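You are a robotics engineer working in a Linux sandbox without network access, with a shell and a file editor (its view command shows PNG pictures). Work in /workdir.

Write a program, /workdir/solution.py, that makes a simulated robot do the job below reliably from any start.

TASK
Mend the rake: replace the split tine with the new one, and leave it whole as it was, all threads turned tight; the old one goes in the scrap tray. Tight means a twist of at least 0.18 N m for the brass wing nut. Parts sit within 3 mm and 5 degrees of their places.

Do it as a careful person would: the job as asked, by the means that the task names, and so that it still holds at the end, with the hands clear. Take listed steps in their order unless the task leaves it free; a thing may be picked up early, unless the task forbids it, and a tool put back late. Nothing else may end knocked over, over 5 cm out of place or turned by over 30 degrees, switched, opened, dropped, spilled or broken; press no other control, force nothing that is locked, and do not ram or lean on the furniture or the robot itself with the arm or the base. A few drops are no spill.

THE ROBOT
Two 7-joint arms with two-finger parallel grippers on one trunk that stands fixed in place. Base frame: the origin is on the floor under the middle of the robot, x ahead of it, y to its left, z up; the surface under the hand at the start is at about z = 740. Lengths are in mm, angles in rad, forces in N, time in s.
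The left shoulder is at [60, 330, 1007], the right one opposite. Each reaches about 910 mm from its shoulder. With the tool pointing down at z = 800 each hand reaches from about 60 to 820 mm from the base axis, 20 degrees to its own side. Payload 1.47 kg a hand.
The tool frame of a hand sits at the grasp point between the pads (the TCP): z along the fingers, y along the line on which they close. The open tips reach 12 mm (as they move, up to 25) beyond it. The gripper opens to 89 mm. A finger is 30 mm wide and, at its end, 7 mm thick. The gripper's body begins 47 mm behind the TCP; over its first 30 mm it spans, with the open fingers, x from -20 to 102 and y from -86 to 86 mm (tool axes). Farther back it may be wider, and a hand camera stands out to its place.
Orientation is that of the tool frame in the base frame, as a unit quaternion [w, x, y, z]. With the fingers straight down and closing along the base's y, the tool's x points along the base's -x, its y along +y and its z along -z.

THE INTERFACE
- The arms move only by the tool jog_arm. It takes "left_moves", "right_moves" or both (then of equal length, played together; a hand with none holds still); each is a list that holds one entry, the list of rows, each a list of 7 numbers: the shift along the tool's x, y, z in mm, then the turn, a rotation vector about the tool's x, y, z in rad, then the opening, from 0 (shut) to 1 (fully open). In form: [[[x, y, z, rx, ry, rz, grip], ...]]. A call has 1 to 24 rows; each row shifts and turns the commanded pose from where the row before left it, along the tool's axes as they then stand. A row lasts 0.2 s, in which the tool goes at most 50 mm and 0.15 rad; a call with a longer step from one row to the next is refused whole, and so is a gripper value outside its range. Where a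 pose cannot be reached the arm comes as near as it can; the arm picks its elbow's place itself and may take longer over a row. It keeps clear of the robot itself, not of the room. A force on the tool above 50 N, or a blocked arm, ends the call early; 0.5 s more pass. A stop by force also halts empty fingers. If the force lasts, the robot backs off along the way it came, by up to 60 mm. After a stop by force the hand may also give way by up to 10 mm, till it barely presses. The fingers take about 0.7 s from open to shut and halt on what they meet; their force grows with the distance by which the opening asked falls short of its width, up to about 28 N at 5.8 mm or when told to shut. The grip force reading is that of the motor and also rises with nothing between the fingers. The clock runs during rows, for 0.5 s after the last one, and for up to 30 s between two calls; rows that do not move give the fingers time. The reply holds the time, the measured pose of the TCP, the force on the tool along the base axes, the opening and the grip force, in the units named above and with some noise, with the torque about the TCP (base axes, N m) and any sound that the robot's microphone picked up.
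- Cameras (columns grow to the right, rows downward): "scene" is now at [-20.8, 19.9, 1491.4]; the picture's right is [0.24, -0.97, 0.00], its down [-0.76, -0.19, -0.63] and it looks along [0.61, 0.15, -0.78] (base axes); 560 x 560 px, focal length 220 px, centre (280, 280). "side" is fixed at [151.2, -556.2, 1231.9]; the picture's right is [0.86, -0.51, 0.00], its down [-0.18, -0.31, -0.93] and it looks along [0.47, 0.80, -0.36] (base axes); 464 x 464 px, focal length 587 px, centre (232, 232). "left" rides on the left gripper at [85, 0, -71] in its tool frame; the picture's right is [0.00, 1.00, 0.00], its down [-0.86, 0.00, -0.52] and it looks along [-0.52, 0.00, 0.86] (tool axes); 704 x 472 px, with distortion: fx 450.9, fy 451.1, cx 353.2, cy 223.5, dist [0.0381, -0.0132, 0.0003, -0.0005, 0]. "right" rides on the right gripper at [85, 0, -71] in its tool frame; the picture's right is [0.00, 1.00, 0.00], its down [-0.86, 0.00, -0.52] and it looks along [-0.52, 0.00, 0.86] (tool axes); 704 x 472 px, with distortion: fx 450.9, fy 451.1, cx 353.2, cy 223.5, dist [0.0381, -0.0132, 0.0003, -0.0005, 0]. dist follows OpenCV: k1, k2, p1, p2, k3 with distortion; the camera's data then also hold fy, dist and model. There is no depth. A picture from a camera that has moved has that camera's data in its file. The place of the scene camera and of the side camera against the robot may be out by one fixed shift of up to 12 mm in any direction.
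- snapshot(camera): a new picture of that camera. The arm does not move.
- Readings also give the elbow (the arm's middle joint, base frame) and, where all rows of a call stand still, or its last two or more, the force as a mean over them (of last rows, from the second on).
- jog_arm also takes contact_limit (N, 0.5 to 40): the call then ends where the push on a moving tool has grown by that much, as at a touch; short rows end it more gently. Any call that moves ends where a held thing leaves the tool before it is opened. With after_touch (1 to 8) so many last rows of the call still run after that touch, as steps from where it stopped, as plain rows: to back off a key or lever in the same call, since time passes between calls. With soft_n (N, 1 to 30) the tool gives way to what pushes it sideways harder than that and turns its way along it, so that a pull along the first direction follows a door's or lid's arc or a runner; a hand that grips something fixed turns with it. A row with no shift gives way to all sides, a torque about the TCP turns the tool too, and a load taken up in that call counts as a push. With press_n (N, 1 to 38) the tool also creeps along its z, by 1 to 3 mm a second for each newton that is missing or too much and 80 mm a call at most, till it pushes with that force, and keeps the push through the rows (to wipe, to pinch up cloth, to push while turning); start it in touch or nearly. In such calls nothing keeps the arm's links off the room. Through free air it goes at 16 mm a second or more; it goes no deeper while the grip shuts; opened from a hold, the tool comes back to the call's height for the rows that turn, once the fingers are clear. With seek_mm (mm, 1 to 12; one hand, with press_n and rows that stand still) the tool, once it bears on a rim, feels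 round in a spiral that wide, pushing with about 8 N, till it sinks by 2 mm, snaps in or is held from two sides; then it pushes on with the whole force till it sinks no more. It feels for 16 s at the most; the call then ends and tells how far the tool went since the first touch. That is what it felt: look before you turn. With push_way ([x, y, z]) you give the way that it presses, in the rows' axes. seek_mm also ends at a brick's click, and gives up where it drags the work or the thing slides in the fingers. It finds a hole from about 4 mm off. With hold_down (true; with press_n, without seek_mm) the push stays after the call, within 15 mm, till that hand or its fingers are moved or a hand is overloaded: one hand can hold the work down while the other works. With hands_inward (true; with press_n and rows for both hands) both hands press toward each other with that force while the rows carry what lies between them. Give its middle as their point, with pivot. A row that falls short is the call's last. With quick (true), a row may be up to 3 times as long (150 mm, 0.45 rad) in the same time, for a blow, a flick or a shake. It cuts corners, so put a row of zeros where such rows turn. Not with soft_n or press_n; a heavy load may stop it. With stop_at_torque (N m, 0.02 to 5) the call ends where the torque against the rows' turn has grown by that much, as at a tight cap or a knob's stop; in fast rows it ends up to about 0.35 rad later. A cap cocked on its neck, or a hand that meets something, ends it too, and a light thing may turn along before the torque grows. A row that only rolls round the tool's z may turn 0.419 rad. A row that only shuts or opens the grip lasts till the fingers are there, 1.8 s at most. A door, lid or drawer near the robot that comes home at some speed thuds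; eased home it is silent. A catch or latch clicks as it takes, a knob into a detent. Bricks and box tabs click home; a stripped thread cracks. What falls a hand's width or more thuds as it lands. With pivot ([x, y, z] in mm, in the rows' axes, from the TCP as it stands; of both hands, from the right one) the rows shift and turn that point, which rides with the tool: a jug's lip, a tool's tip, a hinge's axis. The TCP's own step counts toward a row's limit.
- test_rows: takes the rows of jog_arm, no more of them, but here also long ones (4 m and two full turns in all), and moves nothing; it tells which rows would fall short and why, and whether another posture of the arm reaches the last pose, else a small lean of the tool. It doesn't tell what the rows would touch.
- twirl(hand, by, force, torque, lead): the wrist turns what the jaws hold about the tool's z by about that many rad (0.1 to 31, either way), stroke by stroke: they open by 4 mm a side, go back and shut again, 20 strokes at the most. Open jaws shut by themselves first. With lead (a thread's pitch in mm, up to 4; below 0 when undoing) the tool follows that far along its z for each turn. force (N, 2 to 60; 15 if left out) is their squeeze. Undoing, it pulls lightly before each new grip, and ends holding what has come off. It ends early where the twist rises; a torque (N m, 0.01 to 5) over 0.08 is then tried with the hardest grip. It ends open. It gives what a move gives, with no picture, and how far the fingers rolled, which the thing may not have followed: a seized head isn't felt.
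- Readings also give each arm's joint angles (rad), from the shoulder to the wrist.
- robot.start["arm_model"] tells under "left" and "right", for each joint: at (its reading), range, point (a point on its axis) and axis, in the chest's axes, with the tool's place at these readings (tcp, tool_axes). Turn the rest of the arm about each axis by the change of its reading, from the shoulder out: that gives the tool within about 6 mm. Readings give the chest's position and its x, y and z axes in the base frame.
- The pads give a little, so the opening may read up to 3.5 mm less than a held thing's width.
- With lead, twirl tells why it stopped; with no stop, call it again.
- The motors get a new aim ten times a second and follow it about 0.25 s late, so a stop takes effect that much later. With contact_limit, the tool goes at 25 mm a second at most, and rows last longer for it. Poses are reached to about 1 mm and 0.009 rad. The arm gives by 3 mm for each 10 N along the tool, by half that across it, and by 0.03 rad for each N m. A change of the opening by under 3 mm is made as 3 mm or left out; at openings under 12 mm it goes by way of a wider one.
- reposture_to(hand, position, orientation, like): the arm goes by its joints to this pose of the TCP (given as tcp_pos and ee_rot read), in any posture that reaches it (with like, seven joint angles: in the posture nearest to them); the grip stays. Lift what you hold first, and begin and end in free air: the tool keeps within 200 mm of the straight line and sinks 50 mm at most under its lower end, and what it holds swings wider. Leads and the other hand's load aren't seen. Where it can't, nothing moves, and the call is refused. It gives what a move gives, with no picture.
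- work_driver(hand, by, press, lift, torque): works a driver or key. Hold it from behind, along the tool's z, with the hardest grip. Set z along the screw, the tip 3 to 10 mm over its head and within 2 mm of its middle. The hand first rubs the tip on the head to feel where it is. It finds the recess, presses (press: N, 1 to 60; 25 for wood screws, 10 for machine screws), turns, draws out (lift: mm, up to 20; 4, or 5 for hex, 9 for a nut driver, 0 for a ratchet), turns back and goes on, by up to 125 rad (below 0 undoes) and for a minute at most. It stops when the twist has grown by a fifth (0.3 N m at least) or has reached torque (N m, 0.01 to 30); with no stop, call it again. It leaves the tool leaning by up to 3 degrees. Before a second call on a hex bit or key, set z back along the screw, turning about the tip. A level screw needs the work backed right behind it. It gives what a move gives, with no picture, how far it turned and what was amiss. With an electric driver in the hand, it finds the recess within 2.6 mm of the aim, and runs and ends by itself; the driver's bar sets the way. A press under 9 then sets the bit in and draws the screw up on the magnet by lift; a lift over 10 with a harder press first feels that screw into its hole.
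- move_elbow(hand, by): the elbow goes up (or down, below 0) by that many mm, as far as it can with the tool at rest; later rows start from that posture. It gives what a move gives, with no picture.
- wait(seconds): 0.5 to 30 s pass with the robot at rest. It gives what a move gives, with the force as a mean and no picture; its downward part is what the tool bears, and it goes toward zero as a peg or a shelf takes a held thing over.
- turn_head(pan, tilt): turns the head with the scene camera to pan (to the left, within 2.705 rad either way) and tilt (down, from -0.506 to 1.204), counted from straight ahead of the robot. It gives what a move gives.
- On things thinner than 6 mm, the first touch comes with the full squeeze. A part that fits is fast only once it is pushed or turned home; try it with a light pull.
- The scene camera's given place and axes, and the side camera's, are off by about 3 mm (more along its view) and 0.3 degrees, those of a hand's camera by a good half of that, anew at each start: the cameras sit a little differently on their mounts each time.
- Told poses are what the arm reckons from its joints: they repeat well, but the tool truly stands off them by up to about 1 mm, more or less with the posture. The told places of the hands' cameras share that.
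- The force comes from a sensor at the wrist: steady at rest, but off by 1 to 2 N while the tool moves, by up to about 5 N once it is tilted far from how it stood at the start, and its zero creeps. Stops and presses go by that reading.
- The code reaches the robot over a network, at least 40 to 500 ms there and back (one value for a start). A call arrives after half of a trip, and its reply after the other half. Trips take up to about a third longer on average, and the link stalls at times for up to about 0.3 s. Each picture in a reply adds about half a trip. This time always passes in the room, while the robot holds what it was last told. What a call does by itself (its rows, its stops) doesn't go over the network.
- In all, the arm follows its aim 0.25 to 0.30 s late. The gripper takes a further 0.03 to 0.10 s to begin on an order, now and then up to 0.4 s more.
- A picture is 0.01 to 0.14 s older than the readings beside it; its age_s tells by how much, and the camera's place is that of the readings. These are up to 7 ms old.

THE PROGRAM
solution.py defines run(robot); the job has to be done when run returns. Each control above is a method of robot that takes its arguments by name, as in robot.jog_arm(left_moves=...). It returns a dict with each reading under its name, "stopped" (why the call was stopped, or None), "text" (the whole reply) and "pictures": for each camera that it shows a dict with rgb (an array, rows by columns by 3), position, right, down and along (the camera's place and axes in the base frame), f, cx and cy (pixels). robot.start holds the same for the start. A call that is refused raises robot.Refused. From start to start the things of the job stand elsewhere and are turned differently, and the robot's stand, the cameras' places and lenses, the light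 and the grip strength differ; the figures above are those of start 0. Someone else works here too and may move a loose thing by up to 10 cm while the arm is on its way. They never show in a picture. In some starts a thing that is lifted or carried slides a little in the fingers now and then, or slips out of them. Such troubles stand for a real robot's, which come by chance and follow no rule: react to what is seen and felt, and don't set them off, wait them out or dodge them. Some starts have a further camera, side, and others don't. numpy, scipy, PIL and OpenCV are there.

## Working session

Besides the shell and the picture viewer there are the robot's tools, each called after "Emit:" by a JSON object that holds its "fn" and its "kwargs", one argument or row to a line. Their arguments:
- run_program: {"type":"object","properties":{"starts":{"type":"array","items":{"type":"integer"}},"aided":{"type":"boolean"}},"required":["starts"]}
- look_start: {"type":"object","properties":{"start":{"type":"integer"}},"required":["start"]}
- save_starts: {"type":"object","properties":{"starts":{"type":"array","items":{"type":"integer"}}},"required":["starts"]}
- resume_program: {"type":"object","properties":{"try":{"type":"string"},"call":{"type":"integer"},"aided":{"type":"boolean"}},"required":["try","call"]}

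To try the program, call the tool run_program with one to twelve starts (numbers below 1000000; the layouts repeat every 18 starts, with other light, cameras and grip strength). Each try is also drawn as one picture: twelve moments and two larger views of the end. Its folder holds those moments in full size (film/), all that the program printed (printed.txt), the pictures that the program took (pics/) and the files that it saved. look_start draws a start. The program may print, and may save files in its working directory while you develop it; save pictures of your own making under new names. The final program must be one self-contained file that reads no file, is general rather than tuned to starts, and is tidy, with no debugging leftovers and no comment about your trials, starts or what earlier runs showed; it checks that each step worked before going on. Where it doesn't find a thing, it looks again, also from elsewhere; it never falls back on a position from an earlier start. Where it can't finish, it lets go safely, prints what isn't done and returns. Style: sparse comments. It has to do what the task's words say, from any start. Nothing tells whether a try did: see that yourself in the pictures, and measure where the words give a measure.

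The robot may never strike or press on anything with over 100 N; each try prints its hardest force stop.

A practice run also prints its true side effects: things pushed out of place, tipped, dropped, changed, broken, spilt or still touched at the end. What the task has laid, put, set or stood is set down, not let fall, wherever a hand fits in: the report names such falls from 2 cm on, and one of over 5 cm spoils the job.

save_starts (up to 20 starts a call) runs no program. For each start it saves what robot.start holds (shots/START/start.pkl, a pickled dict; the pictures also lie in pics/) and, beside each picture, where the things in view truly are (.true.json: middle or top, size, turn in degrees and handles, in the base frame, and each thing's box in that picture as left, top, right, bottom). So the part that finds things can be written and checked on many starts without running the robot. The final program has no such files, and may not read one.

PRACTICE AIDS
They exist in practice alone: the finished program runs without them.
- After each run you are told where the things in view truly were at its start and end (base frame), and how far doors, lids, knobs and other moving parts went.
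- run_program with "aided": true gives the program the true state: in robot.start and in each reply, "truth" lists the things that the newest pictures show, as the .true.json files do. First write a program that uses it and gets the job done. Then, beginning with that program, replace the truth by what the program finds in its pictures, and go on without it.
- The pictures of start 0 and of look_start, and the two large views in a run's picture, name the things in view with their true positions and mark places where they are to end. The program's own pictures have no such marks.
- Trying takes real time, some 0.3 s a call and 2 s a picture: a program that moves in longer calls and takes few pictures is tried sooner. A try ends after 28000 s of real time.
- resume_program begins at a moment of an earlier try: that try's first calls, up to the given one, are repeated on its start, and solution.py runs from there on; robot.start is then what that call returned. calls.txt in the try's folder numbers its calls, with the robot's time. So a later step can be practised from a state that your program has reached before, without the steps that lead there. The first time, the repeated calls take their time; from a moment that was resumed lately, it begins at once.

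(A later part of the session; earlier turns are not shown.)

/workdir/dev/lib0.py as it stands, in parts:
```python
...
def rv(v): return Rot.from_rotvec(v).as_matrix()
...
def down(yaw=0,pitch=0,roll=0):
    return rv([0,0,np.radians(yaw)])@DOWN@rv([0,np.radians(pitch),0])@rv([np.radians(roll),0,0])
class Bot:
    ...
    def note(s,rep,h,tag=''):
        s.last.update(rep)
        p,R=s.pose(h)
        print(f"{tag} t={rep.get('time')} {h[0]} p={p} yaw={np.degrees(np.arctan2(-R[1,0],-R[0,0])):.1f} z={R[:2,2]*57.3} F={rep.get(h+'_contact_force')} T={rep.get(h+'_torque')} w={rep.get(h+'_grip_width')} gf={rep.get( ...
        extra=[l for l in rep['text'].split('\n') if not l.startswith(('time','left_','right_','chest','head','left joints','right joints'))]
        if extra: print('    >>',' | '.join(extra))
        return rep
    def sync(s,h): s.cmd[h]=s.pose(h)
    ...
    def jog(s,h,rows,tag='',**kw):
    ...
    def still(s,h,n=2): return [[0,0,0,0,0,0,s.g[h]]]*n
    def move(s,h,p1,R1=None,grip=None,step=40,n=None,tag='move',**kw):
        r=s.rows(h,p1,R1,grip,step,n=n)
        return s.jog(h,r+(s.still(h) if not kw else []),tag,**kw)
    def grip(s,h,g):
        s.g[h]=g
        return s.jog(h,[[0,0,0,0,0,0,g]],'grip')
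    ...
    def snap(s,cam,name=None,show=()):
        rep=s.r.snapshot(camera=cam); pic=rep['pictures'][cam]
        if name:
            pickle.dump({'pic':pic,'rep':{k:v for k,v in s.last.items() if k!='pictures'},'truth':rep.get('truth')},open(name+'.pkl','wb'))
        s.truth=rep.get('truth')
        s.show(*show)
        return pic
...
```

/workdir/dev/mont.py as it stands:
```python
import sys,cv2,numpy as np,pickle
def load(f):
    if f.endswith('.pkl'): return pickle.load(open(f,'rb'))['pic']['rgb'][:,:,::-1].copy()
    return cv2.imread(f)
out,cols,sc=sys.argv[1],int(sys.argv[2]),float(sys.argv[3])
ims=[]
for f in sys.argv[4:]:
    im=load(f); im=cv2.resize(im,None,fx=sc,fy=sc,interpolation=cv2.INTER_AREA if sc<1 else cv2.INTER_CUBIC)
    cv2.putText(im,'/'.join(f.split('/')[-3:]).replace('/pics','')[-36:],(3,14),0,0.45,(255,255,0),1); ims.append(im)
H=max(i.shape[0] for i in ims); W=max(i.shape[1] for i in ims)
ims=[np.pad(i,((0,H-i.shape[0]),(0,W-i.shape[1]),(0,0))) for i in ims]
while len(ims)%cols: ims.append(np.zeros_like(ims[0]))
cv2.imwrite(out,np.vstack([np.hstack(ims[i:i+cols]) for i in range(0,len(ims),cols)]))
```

Emit:
{"fn": "run_program", "kwargs": {
  "starts": [0],
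  "aided": true
}}

```text
start 0: the program ran to its end; ended at 266 s after 14 calls; force stops 0; side effects: none; picture: runs/003_start0/film.png
truly, at the start (base frame, mm): tine middle [570.0, 164.0, 812.0], turned -90.0 degrees; tine middle [570.0, 136.0, 812.0], turned -90.0 degrees; tine middle [570.0, 108.0, 812.0], turned -90.0 degrees; tine middle [570.0, 80.0, 812.0], turned -90.0 degrees; tine middle [570.0, -170.0, 798.0], turned -90.0 degrees; tine middle [570.0, 24.0, 812.0], turned -90.0 degrees; tine middle [570.0, -4.0, 812.0], turned -90.0 degrees; keeper strip middle [570.0, 80.0, 868.0], turned -90.0 degrees; brass wing nut middle [570.0, 192.0, 884.0], turned -90.0 degrees; brass wing nut middle [570.0, -32.0, 884.0], turned -90.0 degrees; split tine middle [570.0, 52.0, 812.0], turned -90.0 degrees; rake scrap top [664.0, 287.0, 744.0], turned -64.0 degrees; olive rake middle [684.0, 80.0, 853.0], turned -90.0 degrees; scrap tray middle [664.0, 287.0, 752.0], turned -64.0 degrees
truly, at the end (base frame, mm): tine middle [570.0, 163.0, 812.0], turned -90.0 degrees; tine middle [569.0, 135.0, 812.0], turned -90.0 degrees; tine middle [569.0, 107.0, 812.0], turned -90.0 degrees; tine middle [569.0, 79.0, 812.0], turned -90.0 degrees; tine middle [570.0, -170.0, 798.0], turned -90.0 degrees; tine middle [569.0, 23.0, 812.0], turned -90.0 degrees; tine middle [569.0, -5.0, 812.0], turned -90.0 degrees; keeper strip middle [569.0, 79.0, 868.0], turned -90.0 degrees; brass wing nut middle [570.0, 191.0, 884.0], turned -90.0 degrees; brass wing nut middle [569.0, -33.0, 886.0], turned 53.0 degrees; split tine middle [569.0, 51.0, 812.0], turned -90.0 degrees; rake scrap top [664.0, 287.0, 744.0], turned -64.0 degrees; olive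 rake middle [684.0, 79.0, 853.0], turned -90.0 degrees; scrap tray middle [664.0, 287.0, 752.0], turned -64.0 degrees
move t=2.4 r p=[570.2 -31.7 960.2] yaw=-0.0 z=[0. 0.] F=[-0.2, 0.0, -0.2] T=[-0.01, -0.02, 0.0] w=88.8 gf=0.0 j7=-2.632 al=[6.109, -0.524]
move t=6.1 r p=[570.2 -31.6 960.7] yaw=-90.0 z=[0.   0.16] F=[-0.2, -0.2, -0.1] T=[0.03, -0.03, 0.0] w=44.4 gf=0.0 j7=-1.126 al=[4.538, -2.094]
move t=7.9 r p=[570.  -32.2 900.9] yaw=-90.0 z=[0.   0.16] F=[0.1, 0.1, 0.0] T=[-0.01, 0.01, -0.01] w=44.4 gf=0.0 j7=-1.138 al=[4.538, -2.094]
       T brass wing nut [570.0, 192.0, 884.0] -90.0 0 [874.0, 895.0]
       T brass wing nut [570.0, -32.0, 884.0] -90.0 0 [874.0, 895.0]
grip t=10.2 r p=[570.1 -32.2 901.2] yaw=-90.0 z=[0.   0.16] F=[0.2, 0.0, 0.0] T=[-0.01, 0.03, -0.01] w=16.8 gf=28.3 j7=-1.138 al=[4.538, -2.094]
       T brass wing nut [570.0, 192.0, 884.0] -90.0 0 [874.0, 895.0]
       T brass wing nut [570.0, -32.0, 884.0] -90.0 0 [874.0, 895.0]
twirl {'by': -3.14, 'lead': -0.8} t=49.2 r p=[569.9 -32.1 901.2] yaw=-157.0 z=[0.29 0.29] F=[-0.1, 0.0, 0.0] T=[0.01, 0.0, -0.01] w=45.6 gf=0.1 j7=0.042 al=None
    >> fingers rolled: -2.426 | strokes: 5 | stopped: it turns too hard, or the strokes slip, at about 0.38 N m
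       T brass wing nut [570.0, 193.0, 884.0] -90.0 0 [874.0, 895.0]
       T brass wing nut [570.0, -31.0, 884.0] -147.0 0 [873.0, 895.0]
twirl {'by': -12, 'lead': -0.8} t=117.8 r p=[569.8 -33.2 904.7] yaw=-8.1 z=[0.3  1.01] F=[0.1, -0.1, 0.0] T=[0.01, 0.02, 0.0] w=46.0 gf=0.1 j7=-2.332 al=None
    >> fingers rolled: -12.008 | strokes: 7
       T brass wing nut [570.0, 191.0, 884.0] -90.0 0 [874.0, 895.0]
       T brass wing nut [569.0, -33.0, 885.0] 12.0 0 [875.0, 896.0]
twirl {'by': -31, 'lead': -0.8} t=191.3 r p=[569.  -33.9 906.5] yaw=32.4 z=[-0.24  1.24] F=[0.1, 0.1, 0.0] T=[-0.03, 0.02, 0.01] w=24.8 gf=0.0 j7=-2.962 al=None
    >> fingers rolled: -16.406 | strokes: 6
       T brass wing nut [570.0, 191.0, 884.0] -90.0 0 [874.0, 895.0]
       T brass wing nut [569.0, -33.0, 886.0] 53.0 0 [875.0, 896.0]
twirl {'by': -31, 'lead': -0.8} t=264.9 r p=[570.1 -33.5 908.8] yaw=32.6 z=[-0.4   0.96] F=[0.2, -0.3, 0.0] T=[0.03, 0.05, -0.01] w=24.8 gf=0.0 j7=-2.951 al=None
    >> fingers rolled: -15.708 | strokes: 6
       T brass wing nut [570.0, 191.0, 884.0] -90.0 0 [874.0, 895.0]
       T brass wing nut [569.0, -33.0, 886.0] 53.0 0 [875.0, 896.0]
```

```bash
cd /workdir/runs/003_start0; python3 /workdir/dev/mont.py /tmp/m.png 3 0.7 a1.pkl a2.pkl a3.pkl a4.pkl a5.pkl a6.pkl
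```

```text
(no output)
```

View /tmp/m.png

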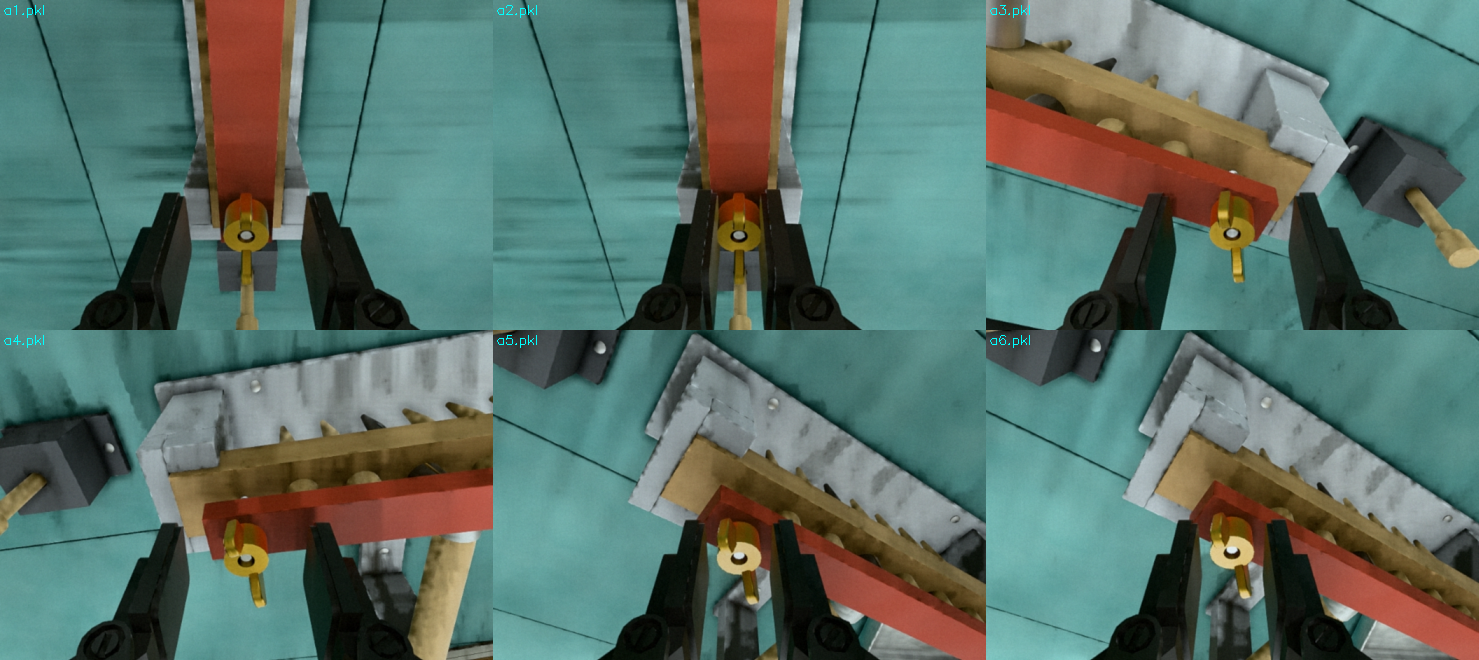

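View /workdir/runs/003_start0/film.png

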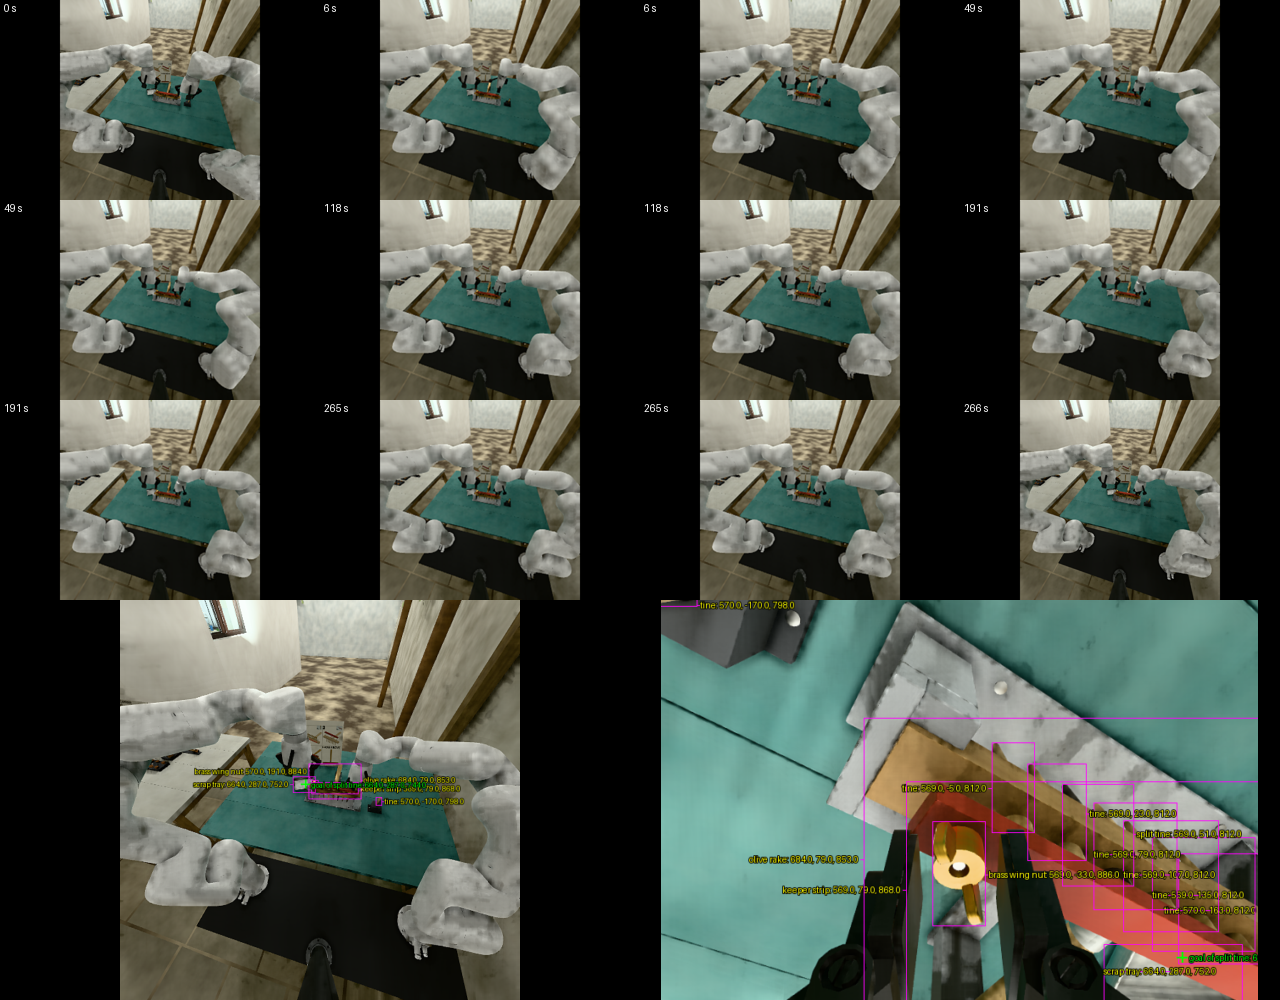

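```bash
cd /workdir/dev; cat > e3.py <<'E'
def run(robot):
    b=Bot(robot)
    h='right'; N=('brass wing nut',)
    b.move(h,[570,-32,960],down(0))
    b.move(h,[570,-32,960],down(-90),grip=0.52)
    b.move(h,[570,-32,960],down(-180),grip=0.52)
    b.move(h,[570,-32,960],down(-270),grip=0.52)
    b.move(h,[570,-32,901],down(-270))
    b.snap(h,'a1',N)
    def roll(a,n,g): return [[0,0,0,0,0,a/n,g]]*n
    def T():
        t=[t for t in b.last['truth'] if t['name']==N[0] and t['centre'][1]<80][0]; print('        ',t['centre'],t['yaw'],t['tilt'],t['foot_top_z']); return t
    b.grip(h,0)
    for i in range(8):
        b.jog(h,roll(-0.04,1,0)+b.still(h),'loosen'); T()
    b.jog(h,roll(-np.pi+0.32,8,0)+b.still(h),'roll'); T()
    for k in range(34):
        b.g[h]=0
        b.jog(h,[[0,0,0,0,0,0,0.52]]+roll(np.pi,8,0.52)+[[0,0,0,0,0,0,0.52]]*2+[[0,0,0,0,0,0,0]]+[[0,0,-0.4,0,0,0,0]]+roll(-np.pi,8,0)+b.still(h),'s%d'%k); t=T()
        if k%6==0: b.snap(h,'s%02d'%k)
        if t['foot_top_z'][0]>887: break
    b.snap(h,'end')
E
cat lib0.py e3.py > ../solution.py
```

```text
(no output)
```

Emit:
{"fn": "run_program", "kwargs": {
  "starts": [0],
  "aided": true
}}

```text
start 0: the program ran to its end; ended at 259 s after 57 calls; force stops 0; side effects: rake nut is still touched; picture: runs/004_start0/film.png
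truly, at the start (base frame, mm): tine middle [570.0, 164.0, 812.0], turned -90.0 degrees; tine middle [570.0, 136.0, 812.0], turned -90.0 degrees; tine middle [570.0, 108.0, 812.0], turned -90.0 degrees; tine middle [570.0, 80.0, 812.0], turned -90.0 degrees; tine middle [570.0, -170.0, 798.0], turned -90.0 degrees; tine middle [570.0, 24.0, 812.0], turned -90.0 degrees; tine middle [570.0, -4.0, 812.0], turned -90.0 degrees; keeper strip middle [570.0, 80.0, 868.0], turned -90.0 degrees; brass wing nut middle [570.0, 192.0, 884.0], turned -90.0 degrees; brass wing nut middle [570.0, -32.0, 884.0], turned -90.0 degrees; split tine middle [570.0, 52.0, 812.0], turned -90.0 degrees; rake scrap top [664.0, 287.0, 744.0], turned -64.0 degrees; olive rake middle [684.0, 80.0, 853.0], turned -90.0 degrees; scrap tray middle [664.0, 287.0, 752.0], turned -64.0 degrees
truly, at the end (base frame, mm): tine middle [570.0, 165.0, 812.0], turned -90.0 degrees; tine middle [570.0, 137.0, 812.0], turned -90.0 degrees; tine middle [570.0, 108.0, 812.0], turned -90.0 degrees; tine middle [570.0, 80.0, 812.0], turned -90.0 degrees; tine middle [570.0, -170.0, 798.0], turned -90.0 degrees; tine middle [570.0, 25.0, 812.0], turned -90.0 degrees; tine middle [570.0, -3.0, 812.0], turned -90.0 degrees; keeper strip middle [570.0, 81.0, 868.0], turned -90.0 degrees; brass wing nut middle [570.0, 193.0, 884.0], turned -90.0 degrees; brass wing nut middle [570.0, -31.0, 891.0], turned 110.0 degrees; split tine middle [570.0, 53.0, 812.0], turned -90.0 degrees; rake scrap top [664.0, 287.0, 744.0], turned -64.0 degrees; olive rake middle [684.0, 81.0, 853.0], turned -90.0 degrees; scrap tray middle [664.0, 287.0, 752.0], turned -64.0 degrees
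-0.1] T=[0.0, 0.04, 0.0] w=16.4 gf=28.6 j7=-1.103 al=[4.538, -2.094]
         [570.0, -31.0, 890.0] 99.0 0 [880.0, 901.0]
s22 t=185.8 r p=[570.4 -31.7 910.3] yaw=-90.2 z=[0.   0.16] F=[0.2, 0.1, 0.0] T=[0.0, 0.05, 0.0] w=16.4 gf=28.2 j7=-1.103 al=[4.538, -2.094]
         [570.0, -32.0, 891.0] -79.0 0 [880.0, 901.0]
s23 t=192.1 r p=[570.5 -31.8 911.5] yaw=-90.0 z=[ 0.24 -0.08] F=[0.5, -2.0, 0.0] T=[-0.02, 0.03, 0.0] w=15.6 gf=28.4 j7=-1.11 al=[4.538, -2.094]
         [570.0, -31.0, 891.0] 112.0 1 [881.0, 902.0]
s24 t=198.6 r p=[570.3 -31.7 911.3] yaw=-89.9 z=[-0.08 -0.08] F=[0.1, 1.1, 0.0] T=[0.03, 0.04, 0.01] w=15.6 gf=28.0 j7=-1.105 al=[4.538, -2.094]
         [570.0, -32.0, 891.0] -69.0 0 [880.0, 901.0]
s25 t=205.6 r p=[570.1 -31.7 911.5] yaw=-90.2 z=[ 0.08 -0.24] F=[0.1, -0.7, -0.2] T=[-0.04, 0.02, 0.0] w=15.6 gf=27.7 j7=-1.105 al=[4.538, -2.094]
         [570.0, -31.0, 890.0] 111.0 0 [880.0, 901.0]
s26 t=212.1 r p=[570.2 -31.6 911.9] yaw=-90.0 z=[0.08 0.08] F=[0.2, 0.5, -0.1] T=[0.02, 0.06, 0.0] w=15.6 gf=27.1 j7=-1.11 al=[4.538, -2.094]
         [570.0, -32.0, 890.0] -70.0 0 [880.0, 901.0]
s27 t=218.6 r p=[570.4 -32.1 913.1] yaw=-90.2 z=[ 0.24 -0.08] F=[0.3, -0.6, -0.1] T=[-0.01, 0.04, -0.01] w=15.6 gf=28.2 j7=-1.108 al=[4.538, -2.094]
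         [570.0, -31.0, 890.0] 111.0 1 [880.0, 901.0]
s28 t=225.0 r p=[570.5 -31.8 913. ] yaw=-90.0 z=[-0.08  0.08] F=[0.0, 0.1, 0.0] T=[-0.01, 0.02, 0.0] w=15.6 gf=28.2 j7=-1.114 al=[4.538, -2.094]
         [570.0, -31.0, 890.0] -69.0 0 [880.0, 901.0]
s29 t=231.3 r p=[570.4 -31.4 913.6] yaw=-90.0 z=[0.16 0.  ] F=[0.0, 0.0, 0.1] T=[0.01, 0.04, 0.0] w=15.6 gf=27.9 j7=-1.1 al=[4.538, -2.094]
         [570.0, -32.0, 891.0] 111.0 0 [880.0, 902.0]
s30 t=238.0 r p=[570.2 -32.3 913.6] yaw=-90.2 z=[0.08 0.24] F=[0.2, -1.5, 0.0] T=[-0.05, 0.04, 0.0] w=15.6 gf=27.9 j7=-1.096 al=[4.538, -2.094]
         [570.0, -31.0, 890.0] -70.0 0 [880.0, 901.0]
s31 t=245.5 r p=[570.2 -31.4 913.8] yaw=-90.2 z=[-0.24 -0.24] F=[0.1, -0.2, 0.0] T=[0.02, 0.02, 0.0] w=15.6 gf=28.1 j7=-1.105 al=[4.538, -2.094]
         [570.0, -32.0, 890.0] 110.0 0 [880.0, 901.0]
s32 t=252.0 r p=[570.1 -32.1 914.7] yaw=-90.2 z=[0.08 0.08] F=[0.2, 0.0, 0.0] T=[0.02, 0.03, -0.01] w=15.6 gf=28.0 j7=-1.107 al=[4.538, -2.094]
         [570.0, -32.0, 891.0] -70.0 0 [881.0, 902.0]
s33 t=258.3 r p=[570.  -31.7 914.9] yaw=-90.2 z=[0.08 0.08] F=[0.3, -0.6, 0.0] T=[0.05, 0.04, 0.0] w=15.6 gf=27.7 j7=-1.093 al=[4.538, -2.094]
         [570.0, -31.0, 891.0] 110.0 0 [880.0, 901.0]
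```

```bash
cd /workdir/runs; cat $(ls -d */ | tail -1)printed.txt | cut -c1-220
```

```text
move t=2.4 r p=[570.8 -31.5 960.3] yaw=-0.0 z=[0. 0.] F=[-0.1, -0.1, -0.1] T=[0.01, -0.02, 0.0] w=88.8 gf=0.0 j7=-2.632 al=[6.109, -0.524]
move t=6.2 r p=[570.4 -31.7 960.4] yaw=-90.2 z=[0.   0.16] F=[0.0, 0.0, -0.2] T=[0.0, 0.0, 0.0] w=46.4 gf=0.0 j7=-1.122 al=[4.538, -2.094]
move t=9.9 r p=[569.6 -31.7 960.5] yaw=180.0 z=[0.11 0.11] F=[-0.1, -0.1, 0.0] T=[0.02, -0.01, 0.0] w=46.4 gf=0.0 j7=0.375 al=[2.967, -3.665]
move t=13.7 r p=[570.7 -31.7 960.1] yaw=90.0 z=[0.   0.16] F=[0.0, -0.2, 0.0] T=[0.03, 0.01, 0.0] w=46.4 gf=0.1 j7=1.843 al=[1.396, -5.236]
move t=15.4 r p=[570.4 -31.5 901. ] yaw=90.0 z=[-0.08  0.24] F=[-0.1, -0.2, -0.1] T=[0.03, -0.02, -0.01] w=46.4 gf=0.2 j7=1.815 al=[1.396, -5.236]
       T brass wing nut [570.0, 192.0, 884.0] -90.0 0 [874.0, 895.0]
       T brass wing nut [570.0, -32.0, 884.0] -90.0 0 [874.0, 895.0]
grip t=17.6 r p=[570.5 -31.5 901.2] yaw=90.0 z=[-0.08  0.24] F=[0.0, -0.1, 0.2] T=[0.02, -0.02, 0.0] w=16.8 gf=27.5 j7=1.815 al=[1.396, -5.236]
loosen t=19.2 r p=[570.5 -31.5 901.2] yaw=92.1 z=[-0.    0.16] F=[0.0, 0.0, 0.1] T=[0.0, 0.01, -0.03] w=16.8 gf=28.2 j7=1.782 al=[1.571, -5.236]
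         [570.0, -32.0, 884.0] -88.0 0 [874.0, 895.0]
loosen t=20.7 r p=[570.5 -31.5 901.2] yaw=94.5 z=[-0.09  0.24] F=[-0.3, -0.3, 0.1] T=[0.05, -0.02, -0.03] w=16.8 gf=27.7 j7=1.744 al=[1.571, -5.061]
         [570.0, -32.0, 884.0] -86.0 0 [874.0, 895.0]
loosen t=22.4 r p=[570.5 -31.5 901.2] yaw=96.6 z=[-0.01  0.16] F=[-0.3, 0.1, 0.1] T=[-0.01, -0.03, -0.03] w=16.8 gf=27.6 j7=1.707 al=[1.571, -5.061]
         [570.0, -32.0, 884.0] -83.0 0 [874.0, 895.0]
loosen t=23.9 r p=[570.4 -31.5 901.2] yaw=98.8 z=[-0.01  0.16] F=[0.0, -0.1, 0.2] T=[0.02, 0.03, -0.02] w=16.8 gf=28.0 j7=1.674 al=[1.571, -5.061]
         [570.0, -32.0, 884.0] -81.0 0 [874.0, 895.0]
loosen t=25.5 r p=[570.4 -31.5 901.2] yaw=101.4 z=[-0.02  0.16] F=[-0.3, 0.0, 0.2] T=[0.0, 0.0, -0.03] w=16.8 gf=27.7 j7=1.632 al=[1.745, -5.061]
         [570.0, -32.0, 884.0] -79.0 0 [874.0, 895.0]
loosen t=27.1 r p=[570.4 -31.5 901.2] yaw=103.4 z=[-0.02  0.16] F=[-0.3, 0.1, 0.1] T=[-0.02, -0.01, -0.04] w=16.8 gf=28.2 j7=1.6 al=[1.745, -5.061]
         [570.0, -32.0, 884.0] -77.0 0 [874.0, 895.0]
loosen t=28.6 r p=[570.4 -31.5 901.2] yaw=105.7 z=[-0.02  0.16] F=[0.1, -0.3, 0.3] T=[0.0, 0.02, -0.03] w=16.8 gf=28.1 j7=1.564 al=[1.745, -4.887]
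         [570.0, -32.0, 884.0] -74.0 0 [874.0, 895.0]
loosen t=30.3 r p=[570.4 -31.5 901.3] yaw=108.0 z=[-0.03  0.16] F=[-0.1, -0.2, 0.2] T=[0.01, 0.0, -0.04] w=16.8 gf=27.7 j7=1.527 al=[1.745, -4.887]
         [570.0, -32.0, 884.0] -72.0 0 [874.0, 895.0]
roll t=33.2 r p=[570.2 -32.1 901.5] yaw=-90.1 z=[ 0.24 -0.08] F=[0.4, -2.5, 0.2] T=[0.0, 0.0, 0.0] w=16.8 gf=27.9 j7=-1.121 al=[4.538, -2.094]
         [570.0, -31.0, 885.0] 90.0 0 [874.0, 895.0]
s0 t=40.2 r p=[570.4 -31.1 901.8] yaw=-89.7 z=[-0.08  0.24] F=[-0.1, -0.3, 0.3] T=[0.06, 0.02, 0.03] w=16.8 gf=28.5 j7=-1.129 al=[4.538, -2.094]
         [570.0, -31.0, 885.0] -90.0 0 [875.0, 896.0]
s1 t=47.5 r p=[569.8 -31.8 902.7] yaw=-89.8 z=[-0.24  0.08] F=[-0.1, 1.2, 0.2] T=[0.07, 0.04, 0.03] w=16.8 gf=28.2 j7=-1.126 al=[4.538, -2.094]
         [570.0, -32.0, 886.0] 90.0 0 [875.0, 896.0]
s2 t=54.0 r p=[570.5 -32.5 903. ] yaw=-90.0 z=[ 0.   -0.16] F=[0.1, -2.6, 0.1] T=[0.0, 0.0, -0.03] w=16.8 gf=28.0 j7=-1.124 al=[4.538, -2.094]
         [570.0, -31.0, 886.0] -90.0 0 [876.0, 897.0]
s3 t=60.7 r p=[570.1 -31.6 903. ] yaw=-90.0 z=[-0.08  0.24] F=[-0.4, 1.5, 0.2] T=[0.04, 0.01, 0.03] w=16.8 gf=28.5 j7=-1.127 al=[4.538, -2.094]
         [570.0, -32.0, 887.0] 90.0 0 [876.0, 897.0]
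s4 t=67.0 r p=[570.2 -32.  903.7] yaw=-89.8 z=[ 0.08 -0.08] F=[0.4, -0.7, 0.1] T=[-0.02, 0.0, 0.03] w=16.8 gf=27.9 j7=-1.124 al=[4.538, -2.094]
         [570.0, -31.0, 887.0] -90.0 0 [877.0, 898.0]
s5 t=73.5 r p=[569.9 -31.6 903.7] yaw=-89.9 z=[-0.    0.16] F=[-0.3, 1.4, 0.1] T=[0.06, 0.03, 0.04] w=16.8 gf=27.9 j7=-1.115 al=[4.538, -2.094]
         [570.0, -32.0, 888.0] 90.0 0 [877.0, 898.0]
s6 t=80.0 r p=[570.3 -32.  904.5] yaw=-90.2 z=[0.   0.16] F=[0.3, -0.5, -0.1] T=[0.06, 0.02, 0.03] w=16.8 gf=27.7 j7=-1.11 al=[4.538, -2.094]
         [570.0, -32.0, 888.0] -90.0 0 [878.0, 899.0]
s7 t=87.1 r p=[570.3 -31.9 904.9] yaw=-90.0 z=[-0.16  0.  ] F=[0.3, -0.5, 0.2] T=[0.06, 0.01, 0.04] w=16.8 gf=27.9 j7=-1.11 al=[4.538, -2.094]
         [570.0, -32.0, 889.0] 91.0 0 [878.0, 899.0]
s8 t=93.6 r p=[570.8 -32.  904.9] yaw=-90.0 z=[0.   0.16] F=[0.5, -0.6, 0.2] T=[0.07, 0.05, 0.04] w=16.8 gf=28.0 j7=-1.121 al=[4.538, -2.094]
         [571.0, -32.0, 889.0] -89.0 0 [879.0, 900.0]
s9 t=100.3 r p=[569.9 -31.9 905.5] yaw=-90.0 z=[0. 0.] F=[0.4, -0.1, 0.2] T=[-0.01, 0.02, 0.0] w=16.8 gf=28.3 j7=-1.124 al=[4.538, -2.094]
         [570.0, -32.0, 890.0] 90.0 0 [879.0, 900.0]
s10 t=106.8 r p=[570.1 -31.9 905.9] yaw=-90.0 z=[0. 0.] F=[0.2, -0.2, 0.1] T=[0.04, 0.02, 0.01] w=16.8 gf=27.9 j7=-1.112 al=[4.538, -2.094]
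         [570.0, -31.0, 890.0] -89.0 0 [880.0, 901.0]
s11 t=113.1 r p=[570.3 -31.5 905.7] yaw=-90.0 z=[0.   0.16] F=[-0.1, -0.4, 0.1] T=[0.06, 0.01, 0.0] w=16.8 gf=27.9 j7=-1.11 al=[4.538, -2.094]
         [570.0, -31.0, 890.0] 91.0 0 [880.0, 901.0]
s12 t=119.5 r p=[570.2 -31.5 906.8] yaw=-89.9 z=[ 0.08 -0.08] F=[0.0, -0.5, 0.1] T=[0.04, 0.01, -0.01] w=16.8 gf=27.7 j7=-1.114 al=[4.538, -2.094]
         [570.0, -31.0, 890.0] -87.0 0 [880.0, 901.0]
s13 t=126.7 r p=[570.1 -31.6 906.7] yaw=-89.9 z=[ 0.08 -0.08] F=[0.1, -0.3, 0.1] T=[0.04, 0.01, -0.01] w=16.8 gf=27.9 j7=-1.117 al=[4.538, -2.094]
         [570.0, -31.0, 890.0] 93.0 0 [880.0, 901.0]
s14 t=133.3 r p=[570.6 -31.8 907.3] yaw=-90.2 z=[0.   0.16] F=[-0.1, -0.2, -0.2] T=[0.02, 0.01, 0.0] w=16.8 gf=28.2 j7=-1.108 al=[4.538, -2.094]
         [570.0, -32.0, 890.0] -87.0 0 [880.0, 901.0]
s15 t=139.8 r p=[570.5 -31.7 908.2] yaw=-89.9 z=[0.16 0.  ] F=[0.0, 0.1, 0.0] T=[-0.02, 0.01, 0.0] w=16.8 gf=27.6 j7=-1.11 al=[4.538, -2.094]
         [570.0, -31.0, 891.0] 94.0 1 [881.0, 902.0]
s16 t=146.4 r p=[570.5 -31.4 908.1] yaw=-90.2 z=[-0.   -0.16] F=[-0.3, 0.1, -0.1] T=[0.01, 0.0, 0.0] w=16.8 gf=27.7 j7=-1.11 al=[4.538, -2.094]
         [570.0, -31.0, 891.0] -86.0 0 [880.0, 901.0]
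s17 t=153.0 r p=[570.2 -31.3 908.6] yaw=-90.2 z=[ 0.24 -0.08] F=[-0.1, -0.4, -0.1] T=[0.04, 0.0, 0.0] w=16.8 gf=27.9 j7=-1.098 al=[4.538, -2.094]
         [570.0, -31.0, 891.0] 94.0 0 [880.0, 901.0]
s18 t=159.3 r p=[570.2 -31.2 909.1] yaw=-90.2 z=[ 0.24 -0.08] F=[-0.1, -0.2, 0.1] T=[-0.01, 0.01, 0.0] w=16.8 gf=27.8 j7=-1.096 al=[4.538, -2.094]
         [570.0, -31.0, 890.0] -86.0 1 [880.0, 901.0]
s19 t=166.2 r p=[570.1 -31.5 909.2] yaw=-89.9 z=[-0.16 -0.16] F=[0.1, -0.2, 0.1] T=[0.02, 0.04, 0.0] w=16.4 gf=27.7 j7=-1.107 al=[4.538, -2.094]
         [570.0, -31.0, 890.0] 98.0 0 [880.0, 901.0]
s20 t=172.5 r p=[570.3 -31.2 909.3] yaw=-90.0 z=[-0.08 -0.08] F=[-0.2, 0.0, 0.1] T=[0.02, 0.04, 0.0] w=16.4 gf=28.1 j7=-1.107 al=[4.538, -2.094]
         [570.0, -32.0, 890.0] -81.0 0 [880.0, 901.0]
s21 t=179.3 r p=[570.  -31.5 909.8] yaw=-90.2 z=[ 0.24 -0.08] F=[0.2, -0.1, -0.1] T=[0.0, 0.04, 0.0] w=16.4 gf=28.6 j7=-1.103 al=[4.538, -2.094]
         [570.0, -31.0, 890.0] 99.0 0 [880.0, 901.0]
s22 t=185.8 r p=[570.4 -31.7 910.3] yaw=-90.2 z=[0.   0.16] F=[0.2, 0.1, 0.0] T=[0.0, 0.05, 0.0] w=16.4 gf=28.2 j7=-1.103 al=[4.538, -2.094]
         [570.0, -32.0, 891.0] -79.0 0 [880.0, 901.0]
s23 t=192.1 r p=[570.5 -31.8 911.5] yaw=-90.0 z=[ 0.24 -0.08] F=[0.5, -2.0, 0.0] T=[-0.02, 0.03, 0.0] w=15.6 gf=28.4 j7=-1.11 al=[4.538, -2.094]
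         [570.0, -31.0, 891.0] 112.0 1 [881.0, 902.0]
s24 t=198.6 r p=[570.3 -31.7 911.3] yaw=-89.9 z=[-0.08 -0.08] F=[0.1, 1.1, 0.0] T=[0.03, 0.04, 0.01] w=15.6 gf=28.0 j7=-1.105 al=[4.538, -2.094]
         [570.0, -32.0, 891.0] -69.0 0 [880.0, 901.0]
s25 t=205.6 r p=[570.1 -31.7 911.5] yaw=-90.2 z=[ 0.08 -0.24] F=[0.1, -0.7, -0.2] T=[-0.04, 0.02, 0.0] w=15.6 gf=27.7 j7=-1.105 al=[4.538, -2.094]
         [570.0, -31.0, 890.0] 111.0 0 [880.0, 901.0]
s26 t=212.1 r p=[570.2 -31.6 911.9] yaw=-90.0 z=[0.08 0.08] F=[0.2, 0.5, -0.1] T=[0.02, 0.06, 0.0] w=15.6 gf=27.1 j7=-1.11 al=[4.538, -2.094]
         [570.0, -32.0, 890.0] -70.0 0 [880.0, 901.0]
s27 t=218.6 r p=[570.4 -32.1 913.1] yaw=-90.2 z=[ 0.24 -0.08] F=[0.3, -0.6, -0.1] T=[-0.01, 0.04, -0.01] w=15.6 gf=28.2 j7=-1.108 al=[4.538, -2.094]
         [570.0, -31.0, 890.0] 111.0 1 [880.0, 901.0]
s28 t=225.0 r p=[570.5 -31.8 913. ] yaw=-90.0 z=[-0.08  0.08] F=[0.0, 0.1, 0.0] T=[-0.01, 0.02, 0.0] w=15.6 gf=28.2 j7=-1.114 al=[4.538, -2.094]
         [570.0, -31.0, 890.0] -69.0 0 [880.0, 901.0]
s29 t=231.3 r p=[570.4 -31.4 913.6] yaw=-90.0 z=[0.16 0.  ] F=[0.0, 0.0, 0.1] T=[0.01, 0.04, 0.0] w=15.6 gf=27.9 j7=-1.1 al=[4.538, -2.094]
         [570.0, -32.0, 891.0] 111.0 0 [880.0, 902.0]
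s30 t=238.0 r p=[570.2 -32.3 913.6] yaw=-90.2 z=[0.08 0.24] F=[0.2, -1.5, 0.0] T=[-0.05, 0.04, 0.0] w=15.6 gf=27.9 j7=-1.096 al=[4.538, -2.094]
         [570.0, -31.0, 890.0] -70.0 0 [880.0, 901.0]
s31 t=245.5 r p=[570.2 -31.4 913.8] yaw=-90.2 z=[-0.24 -0.24] F=[0.1, -0.2, 0.0] T=[0.02, 0.02, 0.0] w=15.6 gf=28.1 j7=-1.105 al=[4.538, -2.094]
         [570.0, -32.0, 890.0] 110.0 0 [880.0, 901.0]
s32 t=252.0 r p=[570.1 -32.1 914.7] yaw=-90.2 z=[0.08 0.08] F=[0.2, 0.0, 0.0] T=[0.02, 0.03, -0.01] w=15.6 gf=28.0 j7=-1.107 al=[4.538, -2.094]
         [570.0, -32.0, 891.0] -70.0 0 [881.0, 902.0]
s33 t=258.3 r p=[570.  -31.7 914.9] yaw=-90.2 z=[0.08 0.08] F=[0.3, -0.6, 0.0] T=[0.05, 0.04, 0.0] w=15.6 gf=27.7 j7=-1.093 al=[4.538, -2.094]
         [570.0, -31.0, 891.0] 110.0 0 [880.0, 901.0]
```

```bash
cd /workdir/dev; cat >> lib0.py <<'E'
    def both(s,goals,grip=None,tag='both',still=2,**kw):
        n=max(len(s.rows(h,*g)) for h,g in goals.items())
        rows={h:s.rows(h,*g,grip=grip,n=n)+s.still(h,still) for h,g in goals.items()}
        return s.jog2(rows,tag,**kw)
    def jog2(s,rows,tag='',**kw):
        n=len(next(iter(rows.values())))
        for i in range(0,n,24):
            rep=s.r.jog_arm(**{h+'_moves':[r[i:i+24]] for h,r in rows.items()},**kw)
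            for h in rows:
                s.note(rep,h,tag)
                p,R=s.cmd[h]
                for r in rows[h][i:i+24]: p=p+R@r[:3]; R=R@rv(r[3:6])
                s.cmd[h]=p,R
                if rep['stopped'] or 'press_n' in kw: s.sync(h)
            if rep['stopped']: break
        return rep
    def find(s,name): return [t for t in s.last['truth'] if t['name']==name]
E
cat > e4.py <<'E'
def run(robot):
    t0=time.time()
    b=Bot(robot)
    c=np.array(b.find('keeper strip')[0]['centre']); c[2]=0
    N={'left':c+[0,112,0],'right':c+[0,-112,0]}
    sg={'left':1,'right':-1}
    b.both({h:(N[h]+[0,0,925],down(0)) for h in N})
    print('real',time.time()-t0)
    for h in N: b.snap(h,'n0'+h)
    print('real',time.time()-t0)
    b.both({h:(N[h]+[0,0,925],down(90*sg[h])) for h in N},grip=0.52)
    print('real',time.time()-t0)
    for h in N: b.snap(h,'n1'+h)
    try:
        b.jog2({h:[[0,0,0,0,0,-sg[h]*np.pi/2/2,0.52]]*2+b.still(h) for h in ['left']},quick=True)
    except robot.Refused as e: print('refused',e)
    print('real',time.time()-t0)
E
cat lib0.py e4.py > ../solution.py
```

```text
(no output)
```

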